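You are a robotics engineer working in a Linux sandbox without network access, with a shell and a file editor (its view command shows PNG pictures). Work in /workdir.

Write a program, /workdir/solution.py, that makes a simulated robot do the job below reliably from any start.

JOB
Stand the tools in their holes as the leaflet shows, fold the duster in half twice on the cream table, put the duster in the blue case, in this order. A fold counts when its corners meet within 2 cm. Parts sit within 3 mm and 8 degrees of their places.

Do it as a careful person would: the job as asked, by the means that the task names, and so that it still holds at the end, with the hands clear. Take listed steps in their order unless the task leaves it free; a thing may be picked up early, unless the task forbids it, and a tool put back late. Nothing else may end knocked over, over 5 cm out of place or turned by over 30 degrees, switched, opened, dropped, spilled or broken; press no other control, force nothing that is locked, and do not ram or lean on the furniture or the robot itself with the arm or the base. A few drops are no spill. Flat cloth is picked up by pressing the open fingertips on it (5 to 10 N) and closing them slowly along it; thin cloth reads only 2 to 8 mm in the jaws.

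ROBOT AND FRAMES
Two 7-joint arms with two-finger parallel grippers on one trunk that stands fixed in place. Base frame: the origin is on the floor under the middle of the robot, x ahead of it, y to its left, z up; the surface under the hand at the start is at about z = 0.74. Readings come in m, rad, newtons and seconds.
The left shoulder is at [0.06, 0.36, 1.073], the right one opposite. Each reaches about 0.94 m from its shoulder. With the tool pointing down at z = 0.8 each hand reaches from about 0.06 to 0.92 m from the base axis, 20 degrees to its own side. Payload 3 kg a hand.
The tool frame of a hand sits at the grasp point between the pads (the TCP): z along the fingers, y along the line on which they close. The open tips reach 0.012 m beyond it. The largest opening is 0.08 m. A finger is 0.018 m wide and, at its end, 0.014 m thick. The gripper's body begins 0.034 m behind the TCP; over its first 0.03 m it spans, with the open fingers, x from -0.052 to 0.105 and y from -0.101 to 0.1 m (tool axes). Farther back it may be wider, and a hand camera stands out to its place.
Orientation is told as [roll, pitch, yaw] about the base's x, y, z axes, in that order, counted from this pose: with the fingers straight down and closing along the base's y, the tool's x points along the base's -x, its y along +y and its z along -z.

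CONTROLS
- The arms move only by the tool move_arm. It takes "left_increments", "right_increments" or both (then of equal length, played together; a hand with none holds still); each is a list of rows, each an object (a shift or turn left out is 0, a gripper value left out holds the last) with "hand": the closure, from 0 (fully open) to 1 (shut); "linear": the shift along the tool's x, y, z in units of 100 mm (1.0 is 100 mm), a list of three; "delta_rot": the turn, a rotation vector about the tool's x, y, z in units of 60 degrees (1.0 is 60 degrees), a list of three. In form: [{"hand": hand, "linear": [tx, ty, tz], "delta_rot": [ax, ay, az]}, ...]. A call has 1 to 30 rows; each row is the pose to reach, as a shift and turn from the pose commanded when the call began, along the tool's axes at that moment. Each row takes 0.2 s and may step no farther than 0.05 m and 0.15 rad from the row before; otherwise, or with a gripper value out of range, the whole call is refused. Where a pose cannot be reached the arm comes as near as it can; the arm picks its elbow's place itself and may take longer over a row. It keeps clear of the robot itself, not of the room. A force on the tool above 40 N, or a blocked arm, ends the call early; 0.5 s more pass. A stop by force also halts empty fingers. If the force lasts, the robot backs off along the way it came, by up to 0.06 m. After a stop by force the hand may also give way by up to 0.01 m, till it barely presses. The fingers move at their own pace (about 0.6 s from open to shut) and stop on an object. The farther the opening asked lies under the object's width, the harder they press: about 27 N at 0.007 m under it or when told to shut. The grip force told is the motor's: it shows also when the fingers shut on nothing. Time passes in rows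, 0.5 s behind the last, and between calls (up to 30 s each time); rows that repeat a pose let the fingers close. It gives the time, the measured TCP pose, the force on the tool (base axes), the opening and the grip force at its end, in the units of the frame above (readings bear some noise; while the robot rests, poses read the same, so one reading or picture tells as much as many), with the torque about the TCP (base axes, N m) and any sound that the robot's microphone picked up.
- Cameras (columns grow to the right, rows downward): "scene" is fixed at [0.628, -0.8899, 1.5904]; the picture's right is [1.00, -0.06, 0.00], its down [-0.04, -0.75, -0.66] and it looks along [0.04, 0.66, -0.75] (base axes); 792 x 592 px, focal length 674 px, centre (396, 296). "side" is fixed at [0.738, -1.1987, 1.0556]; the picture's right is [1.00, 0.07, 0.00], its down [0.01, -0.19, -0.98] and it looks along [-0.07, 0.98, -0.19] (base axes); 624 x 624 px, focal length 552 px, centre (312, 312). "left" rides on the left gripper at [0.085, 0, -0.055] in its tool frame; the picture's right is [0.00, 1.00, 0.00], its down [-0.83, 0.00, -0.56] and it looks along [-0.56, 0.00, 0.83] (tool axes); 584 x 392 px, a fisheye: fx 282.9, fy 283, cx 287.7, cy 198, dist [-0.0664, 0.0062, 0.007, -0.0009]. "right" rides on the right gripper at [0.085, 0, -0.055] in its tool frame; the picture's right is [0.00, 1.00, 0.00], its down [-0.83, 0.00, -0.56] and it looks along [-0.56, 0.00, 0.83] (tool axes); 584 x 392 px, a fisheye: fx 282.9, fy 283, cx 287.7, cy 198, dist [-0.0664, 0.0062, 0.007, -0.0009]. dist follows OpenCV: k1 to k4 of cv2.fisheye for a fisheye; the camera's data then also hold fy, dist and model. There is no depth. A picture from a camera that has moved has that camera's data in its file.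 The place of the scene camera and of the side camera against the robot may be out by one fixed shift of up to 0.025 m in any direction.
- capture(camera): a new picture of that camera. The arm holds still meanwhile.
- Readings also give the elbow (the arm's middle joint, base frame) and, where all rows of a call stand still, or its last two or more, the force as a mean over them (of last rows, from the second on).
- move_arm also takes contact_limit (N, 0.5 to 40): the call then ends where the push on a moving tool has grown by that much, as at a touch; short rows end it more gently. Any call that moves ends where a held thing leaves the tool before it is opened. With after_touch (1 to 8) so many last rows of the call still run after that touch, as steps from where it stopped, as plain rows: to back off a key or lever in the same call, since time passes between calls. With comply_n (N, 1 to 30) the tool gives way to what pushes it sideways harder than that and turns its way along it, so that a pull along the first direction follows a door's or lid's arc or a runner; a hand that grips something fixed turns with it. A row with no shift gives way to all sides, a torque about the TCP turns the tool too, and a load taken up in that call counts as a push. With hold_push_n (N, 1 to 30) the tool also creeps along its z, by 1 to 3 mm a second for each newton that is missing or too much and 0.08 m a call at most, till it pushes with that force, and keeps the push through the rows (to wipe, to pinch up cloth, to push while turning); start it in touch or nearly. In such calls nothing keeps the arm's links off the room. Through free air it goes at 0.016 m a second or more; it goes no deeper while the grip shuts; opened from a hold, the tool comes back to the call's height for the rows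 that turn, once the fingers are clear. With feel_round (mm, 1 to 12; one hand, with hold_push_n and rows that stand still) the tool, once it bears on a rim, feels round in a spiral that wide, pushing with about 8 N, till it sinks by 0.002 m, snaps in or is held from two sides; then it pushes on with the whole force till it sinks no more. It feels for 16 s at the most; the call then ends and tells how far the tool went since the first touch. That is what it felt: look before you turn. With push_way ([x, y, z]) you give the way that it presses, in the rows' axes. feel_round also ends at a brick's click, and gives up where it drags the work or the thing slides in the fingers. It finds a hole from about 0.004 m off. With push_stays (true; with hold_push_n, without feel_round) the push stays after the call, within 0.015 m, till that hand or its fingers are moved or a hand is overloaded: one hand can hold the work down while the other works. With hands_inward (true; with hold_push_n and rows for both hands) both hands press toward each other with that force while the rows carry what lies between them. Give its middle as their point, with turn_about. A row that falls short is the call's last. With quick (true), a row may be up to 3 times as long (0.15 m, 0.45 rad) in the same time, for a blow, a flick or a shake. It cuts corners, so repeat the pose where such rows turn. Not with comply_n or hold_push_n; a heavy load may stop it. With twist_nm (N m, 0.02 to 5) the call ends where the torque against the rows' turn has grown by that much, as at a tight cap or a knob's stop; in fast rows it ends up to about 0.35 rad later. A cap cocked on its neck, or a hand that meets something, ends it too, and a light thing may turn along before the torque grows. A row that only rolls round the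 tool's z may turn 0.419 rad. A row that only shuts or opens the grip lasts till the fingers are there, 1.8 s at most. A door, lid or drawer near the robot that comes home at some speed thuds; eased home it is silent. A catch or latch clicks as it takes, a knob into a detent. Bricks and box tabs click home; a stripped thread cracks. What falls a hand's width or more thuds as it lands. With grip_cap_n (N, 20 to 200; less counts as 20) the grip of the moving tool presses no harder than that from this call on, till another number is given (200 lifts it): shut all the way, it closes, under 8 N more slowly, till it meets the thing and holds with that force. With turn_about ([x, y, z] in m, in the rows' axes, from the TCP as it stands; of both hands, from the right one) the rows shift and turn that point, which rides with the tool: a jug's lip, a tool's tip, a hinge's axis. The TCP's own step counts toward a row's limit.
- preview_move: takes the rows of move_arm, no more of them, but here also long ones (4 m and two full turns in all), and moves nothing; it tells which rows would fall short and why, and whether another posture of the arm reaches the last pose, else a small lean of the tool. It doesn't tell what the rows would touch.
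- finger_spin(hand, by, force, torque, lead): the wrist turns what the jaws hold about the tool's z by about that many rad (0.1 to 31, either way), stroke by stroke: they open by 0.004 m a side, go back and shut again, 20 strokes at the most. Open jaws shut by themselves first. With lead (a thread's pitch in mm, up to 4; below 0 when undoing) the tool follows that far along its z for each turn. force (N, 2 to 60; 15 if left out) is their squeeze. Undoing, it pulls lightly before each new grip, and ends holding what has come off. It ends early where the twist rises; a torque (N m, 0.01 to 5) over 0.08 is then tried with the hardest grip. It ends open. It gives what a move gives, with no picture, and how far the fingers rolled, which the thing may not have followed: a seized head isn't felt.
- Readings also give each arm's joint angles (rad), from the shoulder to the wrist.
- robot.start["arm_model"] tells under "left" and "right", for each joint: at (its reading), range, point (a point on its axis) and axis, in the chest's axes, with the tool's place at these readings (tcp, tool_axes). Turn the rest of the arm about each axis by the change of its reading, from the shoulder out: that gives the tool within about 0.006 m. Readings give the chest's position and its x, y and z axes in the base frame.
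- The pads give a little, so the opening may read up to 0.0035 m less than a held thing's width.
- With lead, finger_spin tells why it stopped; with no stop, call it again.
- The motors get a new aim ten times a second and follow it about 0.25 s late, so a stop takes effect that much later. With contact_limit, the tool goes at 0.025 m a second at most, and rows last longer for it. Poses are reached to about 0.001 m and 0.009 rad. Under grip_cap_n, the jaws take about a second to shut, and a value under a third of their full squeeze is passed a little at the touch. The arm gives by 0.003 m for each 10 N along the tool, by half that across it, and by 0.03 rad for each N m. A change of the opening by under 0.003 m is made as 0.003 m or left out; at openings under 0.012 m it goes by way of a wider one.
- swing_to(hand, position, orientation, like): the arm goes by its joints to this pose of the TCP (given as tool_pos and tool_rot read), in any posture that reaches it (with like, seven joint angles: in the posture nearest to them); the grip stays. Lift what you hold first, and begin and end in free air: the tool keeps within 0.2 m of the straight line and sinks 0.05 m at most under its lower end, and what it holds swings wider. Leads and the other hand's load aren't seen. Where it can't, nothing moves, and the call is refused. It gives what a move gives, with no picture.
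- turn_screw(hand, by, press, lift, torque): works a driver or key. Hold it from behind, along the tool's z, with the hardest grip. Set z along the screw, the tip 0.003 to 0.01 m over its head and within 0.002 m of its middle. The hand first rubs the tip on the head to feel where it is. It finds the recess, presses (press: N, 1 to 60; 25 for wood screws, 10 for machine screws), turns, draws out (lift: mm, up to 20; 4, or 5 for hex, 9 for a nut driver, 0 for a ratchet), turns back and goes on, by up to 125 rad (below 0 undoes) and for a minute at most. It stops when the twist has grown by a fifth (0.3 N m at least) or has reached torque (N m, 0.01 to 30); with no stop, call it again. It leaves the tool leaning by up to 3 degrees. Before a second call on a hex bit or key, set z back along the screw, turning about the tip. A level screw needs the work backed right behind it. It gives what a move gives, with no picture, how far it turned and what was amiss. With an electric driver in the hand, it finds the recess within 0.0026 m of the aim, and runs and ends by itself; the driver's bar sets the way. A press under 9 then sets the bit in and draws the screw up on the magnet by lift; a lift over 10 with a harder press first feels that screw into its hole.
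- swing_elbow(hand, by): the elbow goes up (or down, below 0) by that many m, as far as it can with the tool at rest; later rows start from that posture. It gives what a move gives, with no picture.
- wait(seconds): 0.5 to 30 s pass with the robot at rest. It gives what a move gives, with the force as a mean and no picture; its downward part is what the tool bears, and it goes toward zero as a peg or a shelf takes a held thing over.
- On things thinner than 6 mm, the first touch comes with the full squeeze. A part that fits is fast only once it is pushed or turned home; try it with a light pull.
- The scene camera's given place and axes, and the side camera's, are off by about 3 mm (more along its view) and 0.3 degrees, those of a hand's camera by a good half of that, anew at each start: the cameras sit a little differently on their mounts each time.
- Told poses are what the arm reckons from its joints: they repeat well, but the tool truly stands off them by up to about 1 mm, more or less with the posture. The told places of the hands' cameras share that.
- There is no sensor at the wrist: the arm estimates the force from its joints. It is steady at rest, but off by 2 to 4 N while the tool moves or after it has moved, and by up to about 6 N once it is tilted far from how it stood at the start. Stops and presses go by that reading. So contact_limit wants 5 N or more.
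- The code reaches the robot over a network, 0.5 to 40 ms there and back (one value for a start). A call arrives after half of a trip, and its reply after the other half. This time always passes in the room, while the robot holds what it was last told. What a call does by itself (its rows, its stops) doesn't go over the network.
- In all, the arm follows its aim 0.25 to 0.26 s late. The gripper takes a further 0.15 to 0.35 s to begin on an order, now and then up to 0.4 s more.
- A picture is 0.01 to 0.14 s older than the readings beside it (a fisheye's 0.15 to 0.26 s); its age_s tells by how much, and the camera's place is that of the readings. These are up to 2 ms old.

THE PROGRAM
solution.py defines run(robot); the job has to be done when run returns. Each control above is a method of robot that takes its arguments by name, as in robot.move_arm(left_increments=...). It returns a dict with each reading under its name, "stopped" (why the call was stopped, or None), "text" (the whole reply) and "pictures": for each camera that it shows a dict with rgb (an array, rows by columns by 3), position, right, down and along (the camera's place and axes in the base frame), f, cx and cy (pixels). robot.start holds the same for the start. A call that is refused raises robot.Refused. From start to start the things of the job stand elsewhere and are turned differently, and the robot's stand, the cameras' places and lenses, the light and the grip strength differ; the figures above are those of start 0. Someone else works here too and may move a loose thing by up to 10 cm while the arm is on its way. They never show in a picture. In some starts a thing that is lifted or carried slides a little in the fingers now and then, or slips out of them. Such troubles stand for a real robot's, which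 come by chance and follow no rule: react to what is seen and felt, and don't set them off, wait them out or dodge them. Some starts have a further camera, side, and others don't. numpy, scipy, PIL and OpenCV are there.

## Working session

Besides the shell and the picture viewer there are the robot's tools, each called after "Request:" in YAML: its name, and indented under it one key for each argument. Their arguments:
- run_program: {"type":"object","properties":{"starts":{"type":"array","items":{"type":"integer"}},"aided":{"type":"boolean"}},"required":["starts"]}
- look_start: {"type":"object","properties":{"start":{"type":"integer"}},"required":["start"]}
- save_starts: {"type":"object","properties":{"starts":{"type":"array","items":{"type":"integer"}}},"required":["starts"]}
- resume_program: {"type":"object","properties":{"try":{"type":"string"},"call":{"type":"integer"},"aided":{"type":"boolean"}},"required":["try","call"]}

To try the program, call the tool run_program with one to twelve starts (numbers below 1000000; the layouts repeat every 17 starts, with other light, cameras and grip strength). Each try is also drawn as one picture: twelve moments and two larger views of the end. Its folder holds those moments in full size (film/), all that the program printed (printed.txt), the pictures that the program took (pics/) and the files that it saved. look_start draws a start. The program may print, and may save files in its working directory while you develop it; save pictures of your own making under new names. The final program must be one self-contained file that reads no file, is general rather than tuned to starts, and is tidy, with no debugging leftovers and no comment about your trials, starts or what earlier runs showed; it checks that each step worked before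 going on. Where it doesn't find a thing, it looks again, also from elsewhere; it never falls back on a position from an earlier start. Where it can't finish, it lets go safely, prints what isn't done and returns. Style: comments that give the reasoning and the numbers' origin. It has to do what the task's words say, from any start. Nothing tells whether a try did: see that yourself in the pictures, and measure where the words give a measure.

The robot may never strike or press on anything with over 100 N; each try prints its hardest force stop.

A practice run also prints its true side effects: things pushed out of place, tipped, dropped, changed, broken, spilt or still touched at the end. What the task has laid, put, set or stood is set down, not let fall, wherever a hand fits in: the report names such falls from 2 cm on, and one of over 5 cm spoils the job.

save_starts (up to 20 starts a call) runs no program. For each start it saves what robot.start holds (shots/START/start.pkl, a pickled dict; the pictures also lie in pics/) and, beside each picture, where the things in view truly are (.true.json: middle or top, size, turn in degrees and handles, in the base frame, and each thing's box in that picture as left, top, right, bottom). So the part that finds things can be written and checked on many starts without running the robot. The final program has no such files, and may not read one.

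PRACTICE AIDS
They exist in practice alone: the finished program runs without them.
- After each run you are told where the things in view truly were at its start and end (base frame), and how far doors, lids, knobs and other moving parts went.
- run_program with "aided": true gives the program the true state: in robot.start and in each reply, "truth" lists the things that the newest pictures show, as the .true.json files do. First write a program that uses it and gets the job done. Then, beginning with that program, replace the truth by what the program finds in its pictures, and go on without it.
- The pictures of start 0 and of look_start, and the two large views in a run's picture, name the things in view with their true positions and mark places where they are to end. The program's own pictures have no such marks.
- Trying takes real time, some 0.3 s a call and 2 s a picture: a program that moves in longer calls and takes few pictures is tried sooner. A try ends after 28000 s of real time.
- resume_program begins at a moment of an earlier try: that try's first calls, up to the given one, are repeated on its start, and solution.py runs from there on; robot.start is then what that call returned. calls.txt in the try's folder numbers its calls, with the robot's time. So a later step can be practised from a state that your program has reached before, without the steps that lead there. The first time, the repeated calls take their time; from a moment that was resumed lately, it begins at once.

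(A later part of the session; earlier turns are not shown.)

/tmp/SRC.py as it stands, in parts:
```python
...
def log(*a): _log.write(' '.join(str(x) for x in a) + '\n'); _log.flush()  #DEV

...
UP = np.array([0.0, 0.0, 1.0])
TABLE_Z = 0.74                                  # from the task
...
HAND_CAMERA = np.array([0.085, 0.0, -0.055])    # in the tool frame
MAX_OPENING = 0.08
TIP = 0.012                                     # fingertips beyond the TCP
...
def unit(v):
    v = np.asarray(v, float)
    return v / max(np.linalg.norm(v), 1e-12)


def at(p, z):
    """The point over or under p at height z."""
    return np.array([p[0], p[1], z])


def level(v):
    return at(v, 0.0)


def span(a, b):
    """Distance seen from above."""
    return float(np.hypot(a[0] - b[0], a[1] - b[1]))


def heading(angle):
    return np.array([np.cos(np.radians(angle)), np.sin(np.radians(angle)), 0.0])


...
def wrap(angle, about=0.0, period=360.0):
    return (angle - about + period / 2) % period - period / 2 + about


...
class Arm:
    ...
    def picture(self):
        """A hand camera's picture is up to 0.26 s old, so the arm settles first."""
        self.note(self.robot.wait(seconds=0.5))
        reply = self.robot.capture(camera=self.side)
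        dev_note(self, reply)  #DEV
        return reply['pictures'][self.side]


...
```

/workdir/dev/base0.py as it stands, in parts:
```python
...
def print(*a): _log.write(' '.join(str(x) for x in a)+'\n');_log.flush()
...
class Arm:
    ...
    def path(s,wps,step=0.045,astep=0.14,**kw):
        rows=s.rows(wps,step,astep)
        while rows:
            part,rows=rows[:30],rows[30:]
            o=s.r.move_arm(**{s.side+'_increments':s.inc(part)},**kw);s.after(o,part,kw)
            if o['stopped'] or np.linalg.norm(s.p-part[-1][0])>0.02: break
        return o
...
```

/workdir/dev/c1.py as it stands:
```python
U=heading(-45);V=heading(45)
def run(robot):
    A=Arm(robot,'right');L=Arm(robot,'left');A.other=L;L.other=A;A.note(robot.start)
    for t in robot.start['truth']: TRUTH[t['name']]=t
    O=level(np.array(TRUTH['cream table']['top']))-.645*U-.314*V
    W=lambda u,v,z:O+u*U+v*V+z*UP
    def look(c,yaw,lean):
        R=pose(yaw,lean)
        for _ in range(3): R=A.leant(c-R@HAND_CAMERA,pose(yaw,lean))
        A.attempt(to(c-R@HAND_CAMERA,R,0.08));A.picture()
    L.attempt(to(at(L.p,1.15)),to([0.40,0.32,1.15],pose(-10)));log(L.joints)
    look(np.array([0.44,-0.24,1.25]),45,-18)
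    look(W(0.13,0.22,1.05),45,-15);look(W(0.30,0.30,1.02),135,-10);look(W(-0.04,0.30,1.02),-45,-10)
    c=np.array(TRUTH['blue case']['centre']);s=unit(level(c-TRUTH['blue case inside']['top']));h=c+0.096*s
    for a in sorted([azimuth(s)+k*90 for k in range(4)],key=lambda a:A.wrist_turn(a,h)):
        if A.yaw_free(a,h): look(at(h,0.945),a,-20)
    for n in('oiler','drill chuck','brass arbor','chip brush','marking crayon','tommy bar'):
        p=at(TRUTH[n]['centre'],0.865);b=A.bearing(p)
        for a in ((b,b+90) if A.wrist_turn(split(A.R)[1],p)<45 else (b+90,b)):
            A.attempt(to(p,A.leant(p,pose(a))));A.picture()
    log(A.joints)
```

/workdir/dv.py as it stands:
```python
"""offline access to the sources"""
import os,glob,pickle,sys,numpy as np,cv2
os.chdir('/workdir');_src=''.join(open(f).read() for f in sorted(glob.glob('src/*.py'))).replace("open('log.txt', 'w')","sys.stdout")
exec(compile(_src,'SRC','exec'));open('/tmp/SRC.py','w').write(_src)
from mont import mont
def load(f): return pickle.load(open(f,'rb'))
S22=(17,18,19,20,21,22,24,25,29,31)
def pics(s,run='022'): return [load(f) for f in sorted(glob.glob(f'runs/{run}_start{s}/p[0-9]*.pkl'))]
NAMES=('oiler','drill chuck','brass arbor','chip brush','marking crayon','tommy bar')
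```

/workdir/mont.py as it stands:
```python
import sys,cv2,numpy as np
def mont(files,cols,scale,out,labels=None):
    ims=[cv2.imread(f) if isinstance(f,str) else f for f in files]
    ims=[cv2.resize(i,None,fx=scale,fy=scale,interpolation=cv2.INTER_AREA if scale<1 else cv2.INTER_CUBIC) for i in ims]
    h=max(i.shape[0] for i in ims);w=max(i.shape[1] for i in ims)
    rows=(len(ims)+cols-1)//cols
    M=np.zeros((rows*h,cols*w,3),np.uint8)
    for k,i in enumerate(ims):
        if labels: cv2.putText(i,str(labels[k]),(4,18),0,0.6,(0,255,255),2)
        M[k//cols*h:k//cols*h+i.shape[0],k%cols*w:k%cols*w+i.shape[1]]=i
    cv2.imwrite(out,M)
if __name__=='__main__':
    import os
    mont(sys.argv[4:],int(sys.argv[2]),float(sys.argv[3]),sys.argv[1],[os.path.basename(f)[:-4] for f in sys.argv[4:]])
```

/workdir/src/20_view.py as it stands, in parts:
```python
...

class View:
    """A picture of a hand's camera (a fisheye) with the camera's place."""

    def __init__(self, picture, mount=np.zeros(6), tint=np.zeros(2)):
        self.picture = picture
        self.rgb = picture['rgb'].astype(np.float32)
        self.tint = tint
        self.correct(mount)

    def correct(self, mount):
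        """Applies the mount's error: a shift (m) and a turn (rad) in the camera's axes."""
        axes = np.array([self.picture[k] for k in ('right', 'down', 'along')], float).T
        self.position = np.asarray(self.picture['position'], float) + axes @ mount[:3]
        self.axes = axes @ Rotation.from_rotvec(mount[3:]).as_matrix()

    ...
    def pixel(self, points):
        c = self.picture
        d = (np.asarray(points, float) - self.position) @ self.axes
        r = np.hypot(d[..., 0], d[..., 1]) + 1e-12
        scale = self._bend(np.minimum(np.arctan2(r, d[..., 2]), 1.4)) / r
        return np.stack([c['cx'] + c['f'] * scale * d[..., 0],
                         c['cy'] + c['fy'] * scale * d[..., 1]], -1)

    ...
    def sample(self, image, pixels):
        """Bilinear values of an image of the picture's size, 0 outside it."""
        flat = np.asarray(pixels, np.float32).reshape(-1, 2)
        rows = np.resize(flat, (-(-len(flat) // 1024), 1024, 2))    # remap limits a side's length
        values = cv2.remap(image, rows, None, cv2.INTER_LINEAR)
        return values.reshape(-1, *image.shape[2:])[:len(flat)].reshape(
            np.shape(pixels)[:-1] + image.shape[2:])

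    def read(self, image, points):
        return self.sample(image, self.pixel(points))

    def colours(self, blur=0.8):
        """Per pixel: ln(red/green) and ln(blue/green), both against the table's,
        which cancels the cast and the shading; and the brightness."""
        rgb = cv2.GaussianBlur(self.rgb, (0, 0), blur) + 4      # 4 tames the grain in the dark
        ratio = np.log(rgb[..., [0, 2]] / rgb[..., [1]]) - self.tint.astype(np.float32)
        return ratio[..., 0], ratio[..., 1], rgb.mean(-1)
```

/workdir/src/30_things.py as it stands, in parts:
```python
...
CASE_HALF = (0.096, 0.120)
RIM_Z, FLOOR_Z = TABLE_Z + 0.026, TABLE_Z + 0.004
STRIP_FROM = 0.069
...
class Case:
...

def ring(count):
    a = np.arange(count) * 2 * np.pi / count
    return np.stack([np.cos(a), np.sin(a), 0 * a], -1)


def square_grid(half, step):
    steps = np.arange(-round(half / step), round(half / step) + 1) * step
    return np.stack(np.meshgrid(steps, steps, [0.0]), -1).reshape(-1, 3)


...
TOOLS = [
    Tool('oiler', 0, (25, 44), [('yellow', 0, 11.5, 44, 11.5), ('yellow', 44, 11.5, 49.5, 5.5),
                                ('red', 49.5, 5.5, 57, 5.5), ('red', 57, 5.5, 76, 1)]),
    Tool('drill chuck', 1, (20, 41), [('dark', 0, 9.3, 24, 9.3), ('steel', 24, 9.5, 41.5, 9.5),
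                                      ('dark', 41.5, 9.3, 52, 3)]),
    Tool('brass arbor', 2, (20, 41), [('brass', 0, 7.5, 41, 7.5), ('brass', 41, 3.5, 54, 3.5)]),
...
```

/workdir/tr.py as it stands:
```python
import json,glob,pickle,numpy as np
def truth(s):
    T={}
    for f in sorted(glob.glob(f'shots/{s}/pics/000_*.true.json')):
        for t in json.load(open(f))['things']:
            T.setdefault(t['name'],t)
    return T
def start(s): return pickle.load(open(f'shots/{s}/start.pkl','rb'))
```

```bash
cd /workdir; python - <<'E'
s=open('src/20_view.py').read()
i=s.index("class View:");j=s.index("    def correct")
s=s[:i]+'''# Colours as measured in hand-camera pictures: ln(red/green) and ln(blue/green)
# against the table's, which cancels cast and shading, and ln(brightness) against
# the table's. Each is (lowest, highest, softness of these bounds).
ANY = (-9, 9, 1)
COLOURS = {
    'table': ((-0.03, 0.04, 0.02), (-0.07, 0.06, 0.03), (-0.7, 9, 0.1)),
    'yellow': ((0.06, 0.32, 0.04), (-3, -0.56, 0.07), ANY),
    'brass': ((0.07, 0.27, 0.04), (-0.85, -0.44, 0.06), (-1.1, 9, 0.2)),
    'wood': ((0.19, 0.32, 0.03), (-0.6, -0.33, 0.05), ANY),
    'block': ((0.11, 0.2, 0.02), (-0.36, -0.2, 0.04), (-0.9, 9, 0.2)),
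    'steel': ((-0.03, 0.16, 0.04), (-0.3, 0.03, 0.06), (-1.0, 9, 0.2)),
    'dark': ((-0.06, 0.08, 0.04), (-0.08, 0.16, 0.06), (-2.2, -1.1, 0.15)),
    'red': ((0.7, 9, 0.15), (-0.6, 0.5, 0.1), ANY),
    'green': ((-9, -0.55, 0.12), (-1.2, -0.25, 0.1), ANY),
    'blue': ((-1.2, -0.2, 0.04), (0.33, 9, 0.05), ANY),
    'foam': ((-0.13, 0.02, 0.03), (0.08, 0.26, 0.04), (-9, -0.6, 0.12)),
}


class View:
    """A picture of a hand's camera (a fisheye), with the camera's place."""

    def __init__(self, picture, opening=MAX_OPENING, mount=np.zeros(6), tint=None):
        self.picture = picture
        self.rgb = picture['rgb'].astype(np.float32)
        self.correct(mount)
        self.clear = self._clear_of_hand(opening)
        smooth = cv2.GaussianBlur(self.rgb, (0, 0), 0.7) + 4    # the 4 tames grain in the dark
        self.ln = np.log(smooth)
        ratio, brightness = self.ln[..., [0, 2]] - self.ln[..., [1]], smooth.mean(-1)
        clear = self.clear > 0
        if tint is None:    # in a view from high up most of what is bright is the table
            tint = np.median(ratio[clear & (brightness > 0.7 * np.percentile(brightness[clear], 95))], 0)
        self.tint, ratio = tint, ratio - tint
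        # The exposure changes from picture to picture; the table is the yardstick.
        table = clear & (abs(ratio[..., 0]) < 0.04) & (abs(ratio[..., 1]) < 0.08)
        white = np.percentile(brightness[table], 80) if table.sum() > 1500 else 0
        white = max(white, np.percentile(brightness[clear], 80))
        self.features = ratio[..., 0], ratio[..., 1], np.log(brightness / white)
        self._maps = {}

    def _clear_of_hand(self, opening):
        """1 where neither the fingers, the palm nor the lens's black rim show."""
        rows, columns = self.rgb.shape[:2]
        ray = self.ray(np.dstack(np.meshgrid(np.arange(columns), np.arange(rows)))) @ self.axes
        tilt = np.radians(34)   # the camera looks this far from the tool's z towards the fingers
        inward = ray[..., 1] * np.cos(tilt) + ray[..., 2] * np.sin(tilt)
        ahead = ray[..., 2] * np.cos(tilt) - ray[..., 1] * np.sin(tilt)
        hidden = ray[..., 2] < np.cos(np.radians(60))
        for face in (0.011, 0.0, -0.011):
            length = (HAND_CAMERA[0] - face) / np.maximum(inward, 1e-6)
            out, z = abs(length * ray[..., 0]) - opening / 2, HAND_CAMERA[2] + length * ahead
            hidden |= (z < TIP + 0.003) & (out > -0.004) & (out < 0.02 + 0.7 * (TIP - z))
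        return (~hidden & (z > -0.023)).astype(np.float32)

    def colour(self, name):
        """Per pixel, from 0 to 1, how well it fits one of COLOURS."""
        if name not in self._maps:
            beyond = sum((np.maximum(np.maximum(low - f, f - high), 0) / soft) ** 2
                         for f, (low, high, soft) in zip(self.features, COLOURS[name]))
            self._maps[name] = (np.exp(-beyond / 2) * self.clear).astype(np.float32)
        return self._maps[name]

'''+s[j:]
s=s[:s.index("    def colours(")].rstrip()+'\n'
open('src/20_view.py','w').write(s)
E
cat >> src/30_things.py <<'E'
FOOT_HEIGHTS = (TABLE_Z, TABLE_Z + 0.006)       # on the table; in a hole of the wooden block


def likeness(views, tool, feet, every=0.006, margin=0.004):
    """For each of the feet (n by 3), from 0 to 1, how well the views show the tool
    standing there: its bands' colours down its middle, and others beside it."""
    picks = np.searchsorted(tool.z, np.arange(tool.height - 0.002, 0.013, -every))[::-1]
    z, r, colours = tool.z[picks], tool.r[picks], tool.colour[picks]
    # A band shows only in a view so slanting that nothing above it overhangs it.
    overhang = np.array([np.max((tool.r[k:] - tool.r[k]) / (tool.z[k:] - tool.z[k] + 1e-4)) for k in picks])
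    # Steel and wood look much like the table and the block, so they count for less.
    weight = np.where(np.isin(colours, ('steel', 'wood')), 0.25, 1.0)
    total, seen = np.zeros(len(feet)), np.zeros(len(feet))
    for view in views:
        toward = (view.position - feet) * [1, 1, 0]
        distance = np.linalg.norm(toward, axis=1) + 1e-9
        toward /= distance[:, None]
        aside = np.cross(toward, UP)
        for k in range(len(picks)):
            axis, fits = feet + z[k] * UP, view.colour(colours[k])
            front = view.pixel(axis + 0.8 * r[k] * toward)
            beside = [view.read(fits, axis + s * (tool.r.max() + margin) * aside) for s in (-1, 1)]
            w = weight[k] * view.sample(view.clear, front) * (
                distance > overhang[k] * (view.position[2] - axis[:, 2]))
            total += w * view.sample(fits, front) * (1 - 0.5 * (beside[0] + beside[1]) * weight[k])
            seen += w
    # A place that hardly shows in the views is not to score well on a few pixels.
    return total / np.maximum(seen, 0.6 * len(views) * weight.sum())


def outline_fit(views, tool, feet):
    """For each of the feet, how sharply the colour changes across the tool's two sides."""
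    picks = np.arange(28, len(tool.z), 3)
    total = np.zeros(len(feet))
    for view in views:
        aside = np.cross(unit(level(view.position - feet.mean(0))), UP)
        axis = feet[:, None] + tool.z[picks, None] * UP
        for side in (-aside, aside):
            inner, outer = (view.pixel(axis + (tool.r[picks, None] + d) * side) for d in (-0.0008, 0.0008))
            change = np.linalg.norm(view.sample(view.ln, inner) - view.sample(view.ln, outer), axis=-1)
            total += (np.minimum(change, 0.8) * view.sample(view.clear, outer)).mean(1)
    return total / (2 * len(views))


def pin_down(views, tool, near, reach=0.015, heights=FOOT_HEIGHTS):
    """The tool's foot within reach of near, from close views of two sides; and its likeness."""
    feet = np.concatenate([at(near, z) + square_grid(reach, 0.001) for z in heights])
    score = likeness(views, tool, feet, 0.002, 0.002)
    feet = feet[score.argmax()] + square_grid(0.003, 0.00025)
    foot = feet[(outline_fit(views, tool, feet) + 0.3 * likeness(views, tool, feet, 0.002, 0.002)).argmax()]
    return foot, score.max()


def find_tools(views, tools, places):
    """{tool: foot} for those of the tools that stand on one of the places (n by 3).
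    The surest is placed first and keeps the others off its place."""
    feet = places * [1, 1, 0] + np.mean(FOOT_HEIGHTS) * UP
    scores = {tool: likeness(views, tool, feet) for tool in tools}
    found = {}
    while scores:
        tool = max(scores, key=lambda t: scores[t].max())
        score = scores.pop(tool)
        log('  coarse', tool.name, feet[score.argmax()], '%.2f' % score.max(), 'next %.2f' % score[np.linalg.norm(feet - feet[score.argmax()], axis=1) > .02].max())  #DEV
        if score.max() < 0.4:
            break
        found[tool] = feet[score.argmax()]
        for other in scores.values():
            other[np.linalg.norm(feet - found[tool], axis=1) < 0.018] = 0
    return found
E
cat > /tmp/t.py <<'E'
import sys,time;sys.path.insert(0,'/workdir')
import dv;from dv import *
M=load('/tmp/M.pkl');U=heading(-45);V=heading(45);L=[]
dv.log=lambda *a:L.append(a)
for s in S22:
    P=pics(s);T={}
    for p in P: T.update(p[1])
    O=level(np.array(T['cream table']['top']))-.645*U-.314*V
    tint=View(P[0][0]).tint;vs=[View(p[0],.08,M[s],tint) for p in P]
    uu,vv=np.meshgrid(np.arange(0,.4,.003),np.arange(0,.6,.003));pl=O+uu.reshape(-1,1)*U+vv.reshape(-1,1)*V
    t0=time.time();L.clear();F=find_tools(vs[1:4],TOOLS,pl);o=f'{s} {time.time()-t0:.1f}s';sc={a[1]:a[3:] for a in L}
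    for k,t in enumerate(TOOLS):
        f=at(T[t.name]['centre'],T[t.name]['foot_top_z'][0])
        if t not in F: o+=' MISS '+t.name+str(sc.get(t.name));continue
        g,q=pin_down(vs[-12:][2*k:2*k+2],t,F[t]);o+=' | %.0f %s %s: %.1f %.1f %.0f %.2f'%(span(F[t],f)*1e3,sc[t.name][0][1:],sc[t.name][1][6:],*((g-f)*1e3),q)
    print(o)
v=vs[1];o=v.rgb[...,::-1]*(0.5+0.5*v.clear[...,None]);v=vs[-3];cv2.imwrite('v/a.png',np.hstack([o,v.rgb[...,::-1]*(0.5+0.5*v.clear[...,None])])*1.5)
E
python /tmp/t.py
```

```text
17 0.4s | 3 .94 .42: 0.1 -0.4 0 0.99 | 5 .92 .52: 0.7 -2.0 0 0.92 | 1 .94 .80: 0.4 -0.7 0 1.00 | 2 .84 .36: 0.0 -0.7 0 0.85 | 4 .93 .23: 0.3 -0.9 0 1.00 | 3 .78 .41: -0.2 -1.7 0 0.90
18 0.4s | 1 .92 .40: 0.6 -0.4 0 0.98 | 4 .89 .51: -0.8 -1.4 0 0.92 | 3 .96 .70: 0.0 -0.9 0 1.00 | 1 .84 .39: -0.1 -0.6 0 0.86 | 2 .95 .25: 0.1 -1.0 0 1.00 | 0 .80 .41: 1.2 -0.1 0 0.89
19 0.4s | 2 .93 .45: -0.5 -0.3 0 0.98 | 3 .73 .43: 0.5 -3.3 6 0.88 | 8 .96 .71: -0.1 0.3 0 1.00 | 2 .89 .32: -0.4 -0.6 0 0.95 | 1 .97 .24: -0.8 -0.4 0 1.00 | 1 .82 .45: -0.4 0.2 0 0.89
20 0.4s | 0 .94 .44: -0.1 -1.1 0 0.99 | 5 .67 .57: -0.2 -2.2 6 0.89 | 5 .97 .75: 0.4 0.6 0 0.99 | 1 .93 .39: 0.1 -0.5 0 0.94 | 2 .93 .24: 0.1 -0.5 0 1.00 | 1 .74 .43: -0.6 -1.8 0 0.89
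21 0.4s | 3 .79 .53: -1.1 -0.0 0 0.93 | 2 .84 .49: 0.3 0.4 0 0.91 | 2 .73 .57: -0.5 0.6 0 0.94 | 2 .77 .35: -0.9 0.6 0 0.82 | 2 .96 .24: -1.1 0.7 0 1.00 | 0 .74 .40: -0.5 0.6 0 0.89
22 0.4s | 1 .87 .39: -1.3 -2.4 0 0.97 | 1 .50 .49: -0.5 -2.4 0 0.59 | 2 .95 .77: -0.7 -0.8 0 0.99 | 0 .86 .34: -0.1 -1.3 0 0.86 | 1 .89 .25: -0.2 -1.4 0 1.00 | 0 .77 .44: -0.5 -0.6 0 0.89
24 0.4s | 1 .93 .40: -0.3 0.3 0 0.99 | 6 .86 .44: 0.7 0.0 0 0.84 | 3 .96 .79: -0.8 0.7 0 0.99 | 2 .91 .36: -0.2 -0.3 0 0.96 | 3 .98 .26: 0.2 0.4 0 1.00 | 2 .79 .41: 0.1 -0.1 0 0.89
25 0.4s | 4 .91 .37: -0.4 0.9 0 0.98 | 4 .67 .40: 1.9 -2.2 6 0.80 | 2 .93 .72: 0.1 2.0 0 0.94 | 1 .94 .28: 1.1 0.4 0 0.92 | 3 .98 .23: 0.4 0.8 0 1.00 | 2 .85 .44: -1.2 0.7 0 0.89
29 0.4s | 0 .93 .39: -0.9 1.2 0 0.98 | 3 .97 .59: 2.2 -2.3 6 0.92 | 1 .93 .72: -0.7 2.4 0 0.96 | 3 .78 .45: -0.5 1.8 0 0.87 | 3 .94 .25: -0.1 1.0 0 1.00 | 0 .71 .41: -1.0 1.2 0 0.89
31 0.4s | 1 .93 .44: -1.8 0.5 0 0.99 | 5 .89 .63: -0.6 0.3 0 0.92 | 1 .89 .67: -0.6 -0.1 0 1.00 | 3 .79 .46: -1.7 0.8 0 0.86 | 1 .95 .24: -1.7 0.6 0 1.00 | 3 .71 .41: -1.2 0.3 0 0.90[ WARN:0@10.705] global loadsave.cpp:1063 imwrite_ Unsupported depth image for selected encoder is fallbacked to CV_8U.
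```

View /workdir/v/a.png

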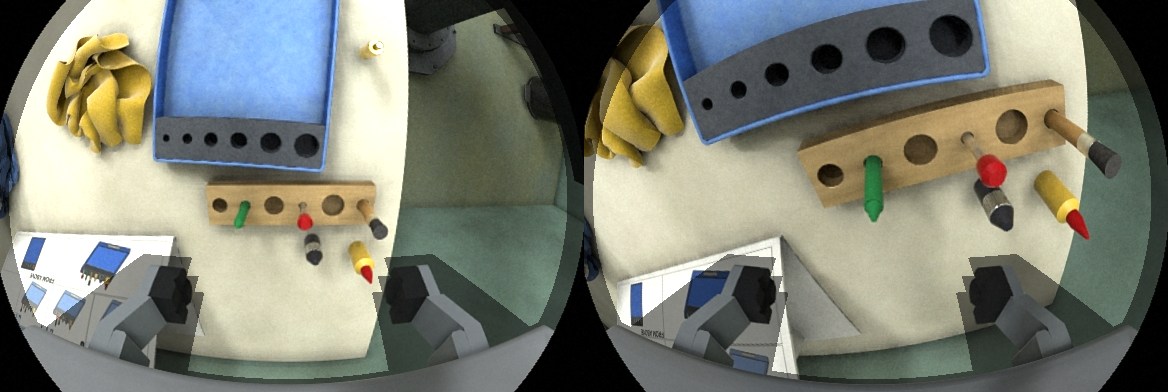

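```bash
cd /workdir; python - <<'E'
s=open('src/30_things.py').read()
i=s.index("    feet = np.concatenate([at(near, z)");j=s.index("def find_tools")
s=s[:i]+'''    def best(feet):
        alike = likeness(views, tool, feet, 0.002, 0.002)
        k = (outline_fit(views, tool, feet) + 0.5 * alike).argmax()
        return feet[k], alike[k]

    foot, _ = best(np.concatenate([at(near, z) + square_grid(reach, 0.001) for z in heights]))
    return best(foot + square_grid(0.001, 0.00025))


'''+s[j:]
open('src/30_things.py','w').write(s)
E
python /tmp/t.py 2>/dev/null | cut -d'|' -f1,3,4; cat > /tmp/t2.py <<'E'
import sys,time;sys.path.insert(0,'/workdir')
import dv;from dv import *
M=load('/tmp/M.pkl');ims=[]
for s in (22,20):
    P=pics(s);tint=View(P[0][0]).tint
    for p in P[1:4]+P[-10:-8]:
        v=View(p[0],.08,M[s],tint);q=v.pixel(P[-10][1]['drill chuck']['centre']).astype(int);r=np.s_[max(q[1]-45,0):q[1]+45,q[0]-35:q[0]+35]
        ims.append(np.hstack([v.rgb[r][...,::-1],np.dstack([v.colour('dark')[r]]*3)*255]).astype(np.uint8))
mont(ims,5,2,'v/a.png')
E
python /tmp/t2.py
```

```text
17 0.4s | 5 .92 .52: 0.7 -2.0 0 0.81 | 1 .94 .80: 0.4 -0.7 6 0.94 
18 0.4s | 4 .89 .51: -0.6 -1.9 0 0.81 | 3 .96 .70: 0.3 -1.1 6 0.95 
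19 0.4s | 3 .73 .43: -0.3 -0.6 0 0.70 | 8 .96 .71: -0.4 0.1 6 0.92 
20 0.4s | 5 .67 .57: 0.6 -1.2 6 0.68 | 5 .97 .75: 0.4 0.3 6 0.90 
21 0.4s | 2 .84 .49: 0.3 0.2 0 0.79 | 2 .73 .57: -0.5 0.6 0 0.94 
22 0.4s | 1 .50 .49: -0.5 -1.7 0 0.51 | 2 .95 .77: -0.7 -0.5 0 0.91 
24 0.4s | 6 .86 .44: 0.7 0.0 0 0.71 | 3 .96 .79: -0.1 -0.1 6 0.95 
25 0.4s | 4 .67 .40: -0.4 1.3 0 0.71 | 2 .93 .72: 0.3 2.0 0 0.94 
29 0.4s | 3 .97 .59: -0.0 1.7 0 0.66 | 1 .93 .72: -0.7 2.4 0 0.96 
31 0.4s | 5 .89 .63: -0.6 0.3 0 0.76 | 1 .89 .67: -0.9 -0.1 6 0.94 
```

View /workdir/v/a.png

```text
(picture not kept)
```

```bash
cd /workdir; python - <<'E'
s=open('src/30_things.py').read()
i=s.index("def pin_down");j=s.index("def find_tools")
s=s[:i]+'''def pin_down(views, tool, near, reach=0.015, foot_z=None):
    """The tool's foot within reach of near, from close views of two sides; and its likeness."""
    def best(feet):
        alike = likeness(views, tool, feet, 0.002, 0.002)
        k = (outline_fit(views, tool, feet) + 0.5 * alike).argmax()
        return feet[k], alike[k]

    foot, _ = best(at(near, foot_z or TABLE_Z + 0.003) + square_grid(reach, 0.001))
    if foot_z is None:
        around = at(foot, BLOCK_Z) + (tool.r[0] + 0.005) * ring(24)
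        in_block = sum(view.read(view.colour('block') - view.colour('table'), around).sum() for view in views) > 0
        foot_z = BLOCK_FLOOR_Z if in_block else TABLE_Z
    return best(at(foot, foot_z) + square_grid(0.003, 0.00025))


'''+s[j:]
s=s.replace("FOOT_HEIGHTS = (TABLE_Z, TABLE_Z + 0.006)       # on the table; in a hole of the wooden block","BLOCK_Z, BLOCK_FLOOR_Z = TABLE_Z + 0.018, TABLE_Z + 0.006   # the wooden block: top, floor of its holes")
s=s.replace("np.mean(FOOT_HEIGHTS) * UP","(TABLE_Z + 0.003) * UP").replace("every=0.006","every=0.004")
s=s.replace("[('dark', 0, 9.3, 24, 9.3), ('steel', 24, 9.5, 41.5, 9.5),\n                                      ('dark', 41.5, 9.3, 52, 3)]","[('steel', 0, 9.4, 41.5, 9.4), ('dark', 41.5, 9.3, 52, 3)]")
s=s.replace("0.25, 1.0)","0.15, 1.0)").replace("# Steel and wood look much like the table and the block, so they count for less.","# Steel mirrors what is round it and wood looks like the block, so they count for little.")
s=s.replace('''def ring(count):''','''def find_case(view, places, yaws):
    """The case among the places (a grid, rows by columns by 3) and yaws, and its score
    from 0 to 1: blue rim and floor, a dark strip, and nothing of these round it."""
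    x, y = (m.ravel() for m in np.meshgrid(np.arange(-0.108, 0.109, 0.008), np.arange(-0.132, 0.133, 0.008)))
    outside = (abs(x) > CASE_HALF[0]) | (abs(y) > CASE_HALF[1])
    strip = ~outside & (y > STRIP_FROM)
    floor = ~outside & ~strip
    blue, foam, duster = (view.read(view.colour(c), at(places[0, 0], RIM_Z) + places - places[0, 0])
                          for c in ('blue', 'foam', 'yellow'))
    steps = np.array([places[1, 0] - places[0, 0], places[0, 1] - places[0, 0]])[:, :2]
    half = int(0.175 / np.linalg.norm(steps[0])) + 1
    best = (-9.0, None)
    for yaw in yaws:
        cells = np.round(Case(0, 0, yaw).point(x, y)[:, :2] @ np.linalg.inv(steps)).astype(int) + half
        score = 0
        for image, part, weight in ((blue + 0.7 * duster, floor, 0.5), (foam, strip, 0.5), (blue + foam, outside, -0.5)):
            kernel = np.zeros((2 * half + 1,) * 2, np.float32)
            np.add.at(kernel, tuple(cells[part].T), weight / part.sum())
            score = score + cv2.filter2D(image, -1, kernel, borderType=cv2.BORDER_CONSTANT)
        k = np.unravel_index(score.argmax(), score.shape)
        if score[k] > best[0]:
            best = float(score[k]), Case(*places[k][:2], yaw)
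    return best[::-1]


def fit_case(view, case):
    """The case's place to a millimetre, by its outer edge in a view from over its middle."""
    along = np.linspace(-0.85, 0.85, 30)
    sides = [(along * CASE_HALF[0], s * CASE_HALF[1] + 0 * along, 0, s) for s in (-1, 1)]
    sides += [(s * CASE_HALF[0] + 0 * along, along * CASE_HALF[1], s, 0) for s in (-1, 1)]
    part = np.maximum(view.colour('blue'), view.colour('foam'))
    blueness = cv2.GaussianBlur(np.clip(view.features[1] - view.features[0], 0, 0.5), (0, 0), 0.7)

    def contrast(x, image, width):
        c = Case(*x)
        return np.array([np.mean(view.read(image, c.point(px - width * nx, py - width * ny))
                                 - view.read(image, c.point(px + width * nx, py + width * ny)))
                         for px, py, nx, ny in sides])

    x = np.array([*case.centre[:2], case.yaw])
    for image, widths in ((part, (0.003, 0.008, 0.016)), (blueness, (0.001, 0.002))):
        start = x + np.vstack([np.zeros(3), np.diag([widths[1], widths[1], 300 * widths[1]])])
        x = optimize.minimize(lambda x: -sum(contrast(x, image, w).sum() for w in widths), x, method='Nelder-Mead',
                              options={'initial_simplex': start, 'xatol': 0.0002, 'fatol': 0.001}).x
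    return Case(*x), float(np.sort(contrast(x, part, 0.004))[1:].mean())


def ring(count):''')
open('src/30_things.py','w').write(s)
E
cat > src/25_table.py <<'E'


# ----------------------------------------------------------------------------
# The table
# ----------------------------------------------------------------------------

class Table:
    """A frame at the table's corner nearest the robot, where both arms reach:
    u runs along the front edge (on the right arm's side), v along the near end."""

    def __init__(self, corner, yaw):
        self.corner, self.yaw = level(corner), yaw
        self.U, self.V = heading(yaw), heading(yaw + 90)

    def point(self, u, v, z=TABLE_Z):
        u, v = np.asarray(u, float)[..., None], np.asarray(v, float)[..., None]
        return self.corner + u * self.U + v * self.V + z * UP

    def uv(self, p):
        return (np.asarray(p, float)[..., :2] - self.corner[:2]) @ np.array([self.U[:2], self.V[:2]]).T

    def grid(self, u_range, v_range, step, z=TABLE_Z):
        return self.point(*np.meshgrid(np.arange(*u_range, step), np.arange(*v_range, step), indexing='ij'), z)


def largest_patch(mask):
    labels, count = ndimage.label(mask)
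    return labels == 1 + np.argmax(np.bincount(labels.ravel())[1:]) if count else np.zeros_like(mask, bool)


def find_table(view):
    """The two edges that meet nearest the robot, roughly; None if they do not show."""
    places = Table([0, 0], 0).grid((0, 1.2), (-0.9, 0.6), 0.005)
    top = largest_patch(ndimage.binary_opening(view.read(view.colour('table'), places) > 0.5, iterations=2))
    if top.sum() < 3000:
        return None
    points, best = places[top], (0.0, None)
    for yaw in np.arange(-89.0, 0.0):
        uv = Table([0, 0], yaw).uv(points)
        low = np.percentile(uv, 0.3, axis=0)
        # Only with the true yaw does the top lie close along both lines.
        score = np.prod(np.sum(uv < low + 0.012, axis=0))
        if score > best[0]:
            best = score, Table(Table([0, 0], yaw).point(*low), yaw)
    return best[1]


def fit_table(views, table):
    """The same edges to a millimetre, where the top's colour ends; None if they do not show."""
    across, along = np.arange(-0.02, 0.02, 0.0005), np.arange(0.03, 0.5, 0.005)
    edges = [], []
    for view in views:
        shade = view.features[2] + 3 * np.minimum(view.features[0], 0)  # the floor is darker and greener
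        for k, edge in enumerate(edges):
            places = table.point(*np.meshgrid(across, along)[::1 - 2 * k])
            rise = ndimage.gaussian_filter1d(view.read(shade, places), 2, axis=1, order=1)
            peak = rise.argmax(1)
            inner = places[np.arange(len(peak)), np.minimum(peak + 10, len(across) - 1)]
            good = (view.read(view.colour('table'), inner) > 0.5) & (view.read(view.clear, places).min(1) > 0.9)
            edge.extend(places[np.arange(len(peak)), peak][good & (rise.max(1) > 0.015)])
    if min(len(edge) for edge in edges) < 12:
        return None

    def misfit(x):
        return np.concatenate([Table(x, x[2]).uv(edge)[:, k] for k, edge in enumerate(edges)]) * 1000

    x = optimize.least_squares(misfit, [*table.corner[:2], table.yaw], loss='cauchy', x_scale=[0.001, 0.001, 0.3]).x
    return Table(x, x[2]) if np.median(abs(misfit(x))) < 2 else None
E
python /tmp/t.py 2>/dev/null | cut -d'|' -f1,2,3,4,7; cat > /tmp/t2.py <<'E'
import sys,time;sys.path.insert(0,'/workdir')
import dv;from dv import *
M=load('/tmp/M.pkl');U=heading(-45);V=heading(45)
for s in S22:
    P=pics(s);T={}
    for p in P: T.update(p[1])
    O=level(np.array(T['cream table']['top']))-.645*U-.314*V
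    v=View(P[0][0]);t0=time.time();t=find_table(v);t1=fit_table([v],t);vs=[View(p[0],.08,M[s],v.tint) for p in P[:4]];t2=fit_table(vs[1:],t1)
    o=f'{s}';
    for x in (t,t1,t2): o+=' | %.1f %.1f %.1f'%(*(-x.uv(O)*1e3),x.yaw) if x else ' | None'
    c,q=find_case(v,t1.grid((-.1,.7),(-.1,.6),.004),np.arange(0,360,4));c2,q2=fit_case(vs[0],c);C=T['blue case']
    for x,y in((c,q),(c2,q2)): o+=' || %.1f %.1f %.1f q%.2f'%(*((x.centre-C['centre'])[:2]*1e3),wrap(x.yaw-C['yaw']),y)
    print(o,'%.1fs'%(time.time()-t0))
print(T['cream table'])
E
python /tmp/t2.py
```

```text
17 0.6s | 3 .94 .43: 0.1 -0.4 0 0.99 | 4 .91 .60: 1.8 -0.8 0 0.86 | 4 .95 .80: 0.2 -0.5 0 0.98 | 3 .82 .35: -0.2 -2.0 0 0.95
18 0.6s | 1 .92 .41: 0.9 -0.4 0 0.98 | 2 .91 .57: 0.5 -0.8 0 0.89 | 3 .97 .71: 0.0 -0.9 0 0.94 | 0 .82 .36: -0.0 -0.8 0 0.94
19 0.6s | 2 .94 .38: -0.5 -0.3 0 0.98 | 3 .88 .50: -1.0 -0.1 0 0.88 | 5 .95 .71: -0.4 0.3 0 0.97 | 1 .88 .43: -0.4 0.2 0 0.94
20 0.6s | 0 .95 .45: -0.1 -1.1 0 0.98 | 2 .82 .56: 1.1 -0.2 0 0.86 | 5 .98 .74: 0.1 0.6 0 0.95 | 1 .79 .35: -0.6 -1.8 0 0.95
21 0.6s | 3 .79 .52: -1.1 -0.0 0 0.94 | 3 .90 .54: 0.3 0.4 0 0.89 | 2 .73 .57: -0.5 0.9 0 0.95 | 0 .79 .55: -0.8 0.6 0 0.95
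22 0.6s | 1 .89 .39: -1.3 -2.4 0 0.95 | 2 .75 .58: -0.3 -1.6 0 0.79 | 2 .97 .76: -0.7 -0.5 0 0.91 | 0 .82 .39: -0.8 -0.8 0 0.92
24 0.6s | 1 .95 .41: -0.3 0.1 0 0.98 | 3 .89 .59: 0.3 0.9 0 0.88 | 3 .96 .82: -0.8 0.7 0 0.98 | 2 .85 .39: -0.1 -0.4 0 0.92
25 0.6s | 1 .92 .37: -0.2 1.0 0 0.99 | 4 .87 .59: -0.4 2.1 0 0.90 | 2 .94 .77: 0.3 2.0 0 0.94 | 2 .91 .36: -0.7 0.7 0 0.94
29 0.6s | 0 .95 .39: -0.7 0.9 0 0.98 | 3 .91 .63: -0.0 1.9 0 0.88 | 1 .94 .63: -0.7 2.4 0 0.96 | 3 .74 .35: -0.9 1.3 0 0.94
31 0.6s | 4 .94 .43: -1.9 0.6 0 0.99 | 3 .91 .65: -0.6 0.6 0 0.88 | 2 .86 .68: -1.7 1.0 0 0.97 | 0 .75 .40: -2.5 -0.6 0 0.95Traceback (most recent call last):
  File "/tmp/t2.py", line 8, in <module>
    v=View(P[0][0]);t0=time.time();t=find_table(v);t1=fit_table([v],t);vs=[View(p[0],.08,M[s],v.tint) for p in P[:4]];t2=fit_table(vs[1:],t1)
                                                                                                                         ~~~~~~~~~^^^^^^^^^^^
  File "SRC", line 407, in fit_table
AttributeError: 'NoneType' object has no attribute 'point'
```

```bash
cd /workdir; cat > /tmp/t3.py <<'E'
import sys,time;sys.path.insert(0,'/workdir')
import dv;from dv import *
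ims=[]
for s in (17,22,25,31):
    v=View(pics(s)[0][0]);t=find_table(v);print(t.corner,t.yaw,v.tint)
    g=Table([0,0],0).grid((0,1.2),(-.9,.6),.004);ims.append(np.hstack([v.read(v.rgb,g)[...,::-1],np.dstack([v.read(v.colour('table'),g)]*3)*255]).astype(np.uint8))
mont(ims,2,1,'v/a.png')
E
python /tmp/t3.py
```

```text
[ 0.2725 -0.2725  0.    ] -45.0 [ 0.0148 -0.1439]
[ 0.26 -0.06  0.  ] -45.0 [ 0.0687 -0.258 ]
[ 0.1827 -0.1881  0.    ] -48.0 [ 0.0255 -0.1675]
[ 0.3325 -0.1325  0.    ] -45.0 [ 0.0079 -0.118 ]
```

View /workdir/v/a.png

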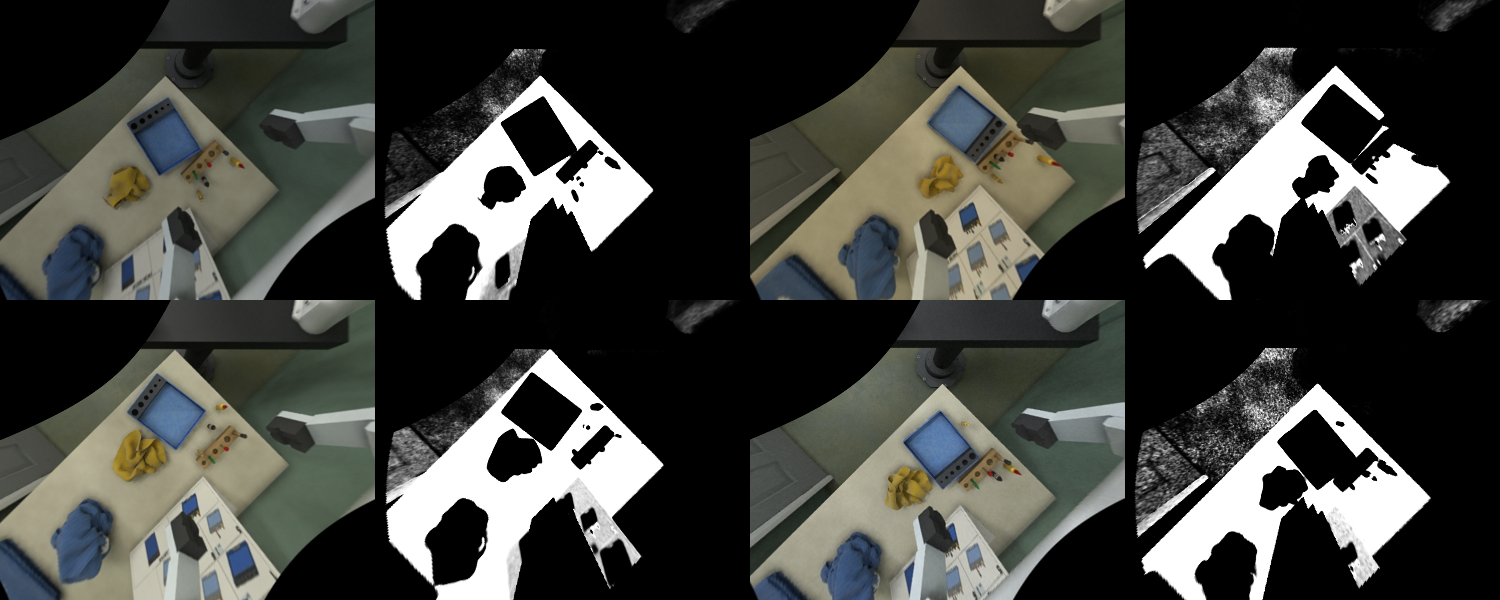

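```bash
cd /workdir; python - <<'E'
s=open('src/25_table.py').read()
i=s.index("    top = largest_patch(");j=s.index("def fit_table")
s=s[:i]+'''    # The floor has much the same hue, but at most 0.7 of the brightness.
    top = (view.read(view.colour('table'), places) > 0.8) & (view.read(view.features[2], places) > -0.3)
    top = ndimage.binary_opening(top)
    if top.sum() < 3000:
        return None
    bins, best = np.arange(-1.5, 1.5, 0.004), (0.0, None)
    for yaw in np.arange(-89.0, 0.0):
        # With the true yaw, the count of the top's points jumps at each of the edges.
        counts = [np.histogram(c, bins)[0].astype(float) for c in Table([0, 0], yaw).uv(places[top]).T]
        rises = [ndimage.gaussian_filter1d(c, 1.5, order=1) * (np.cumsum(c) < 0.08 * c.sum()) for c in counts]
        score = rises[0].max() * rises[1].max()
        if score > best[0]:
            best = score, Table(Table([0, 0], yaw).point(*(bins[r.argmax()] + 0.002 for r in rises)), yaw)
    return best[1]


'''+s[j:]
open('src/25_table.py','w').write(s)
E
python /tmp/t2.py; python - <<'E'
from tr import *
U=np.array([1,-1,0])/2**.5;V=np.array([1,1,0])/2**.5
import pickle
for s in (17,18,19,20,21,22,24,25,29,31):
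    T={}
    for f in sorted(glob.glob(f'runs/022_start{s}/p0*.pkl')):T.update(pickle.load(open(f,'rb'))[1])
    O=np.array(T['cream table']['top'])-.645*U-.314*V;l=T['leaflet'];c=np.array(l['centre'])-O;print(s,'leaflet %.2f %.2f'%(c@U,c@V),l['yaw']+45,l['size'],end=' ')
    if 'blue work t-shirt' in T: print('shirt',np.round(((np.array(T['blue work t-shirt']['corners'])-O)@U).min(),2),end='')
    print()
print(l,list(T))
E
```

```text
17 | -3.5 -9.8 -45.0 | -7.4 -13.2 -45.0 | -9.0 -12.4 -45.0 || 1.7 -1.1 2.0 q0.89 || 0.5 -2.5 -0.0 q0.94 0.9s
18 | -10.0 -11.3 -45.0 | -10.1 -12.6 -45.0 | -10.4 -12.1 -45.1 || -3.3 1.7 -1.0 q0.90 || -1.0 -2.4 -0.4 q0.87 0.8s
19 | -10.0 -9.8 -45.0 | -9.7 -13.0 -45.1 | -11.1 -10.6 -45.1 || 2.0 -5.5 2.0 q0.89 || -0.8 -0.7 0.0 q0.91 0.8s
20 | -7.8 -11.6 -45.0 | -12.3 -12.7 -45.1 | -10.4 -12.2 -44.9 || 2.1 -3.0 1.0 q0.90 || 0.8 -1.2 0.1 q0.81 0.8s
21 | -10.0 -12.3 -45.0 | -9.5 -13.1 -45.1 | -11.1 -12.0 -44.9 || -0.3 -5.2 -2.0 q0.88 || -0.3 -0.3 -0.0 q0.92 0.8s
22 | -10.3 -9.5 -45.0 | -14.2 -14.0 -45.0 | -11.1 -14.6 -44.9 || -1.1 -5.4 -1.0 q0.90 || -2.0 -3.4 -0.4 q0.93 0.8s
24 | -3.8 -5.5 -45.0 | -4.9 -11.0 -44.9 | -10.3 -11.6 -44.9 || 2.9 -2.0 0.0 q0.89 || -0.8 -2.0 0.3 q0.98 0.8s
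25 | -7.8 -11.6 -45.0 | -9.6 -9.3 -45.3 | -10.6 -10.5 -45.1 || 5.1 1.1 1.0 q0.93 || 0.2 -2.0 -0.4 q0.92 0.9s
29 | -10.0 -1.8 -45.0 | -11.2 -6.4 -44.9 | -11.4 -11.1 -44.8 || 6.6 1.8 0.0 q0.92 || 1.1 2.5 -0.4 q0.89 0.9s
31 | -10.0 -10.2 -45.0 | -11.7 -14.7 -45.0 | -11.9 -14.2 -44.9 || -7.2 -4.5 2.0 q0.89 || -3.1 -1.2 -0.2 q0.91 0.9s
{'name': 'cream table', 'top': [1.029, -0.364, 0.74], 'size': [1.29, 0.628], 'yaw': -45.0}
17 leaflet 0.51 0.50 -8.0 [0.42, 0.193, 0.265] 
18 leaflet 0.46 0.51 1.0 [0.42, 0.193, 0.265] shirt 0.65
19 leaflet 0.53 0.53 -2.0 [0.42, 0.193, 0.265] 
20 leaflet 0.52 0.51 -6.0 [0.42, 0.193, 0.265] 
21 leaflet 0.48 0.50 -5.0 [0.42, 0.193, 0.265] 
22 leaflet 0.48 0.48 1.0 [0.42, 0.193, 0.265] 
24 leaflet 0.50 0.47 -3.0 [0.42, 0.193, 0.265] 
25 leaflet 0.47 0.53 1.0 [0.42, 0.193, 0.265] 
29 leaflet 0.47 0.49 2.0 [0.42, 0.193, 0.265] 
31 leaflet 0.48 0.49 3.0 [0.42, 0.193, 0.265] 
{'name': 'leaflet', 'centre': [1.038, -0.128, 0.873], 'size': [0.42, 0.193, 0.265], 'yaw': -42.0, 'tilt': 0, 'foot_top_z': [0.74, 1.005]} ['blue case', 'oiler', 'drill chuck', 'brass arbor', 'chip brush', 'marking crayon', 'tommy bar', 'duster', 'cream table', 'blue case inside', 'tool block', 'leaflet']
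```

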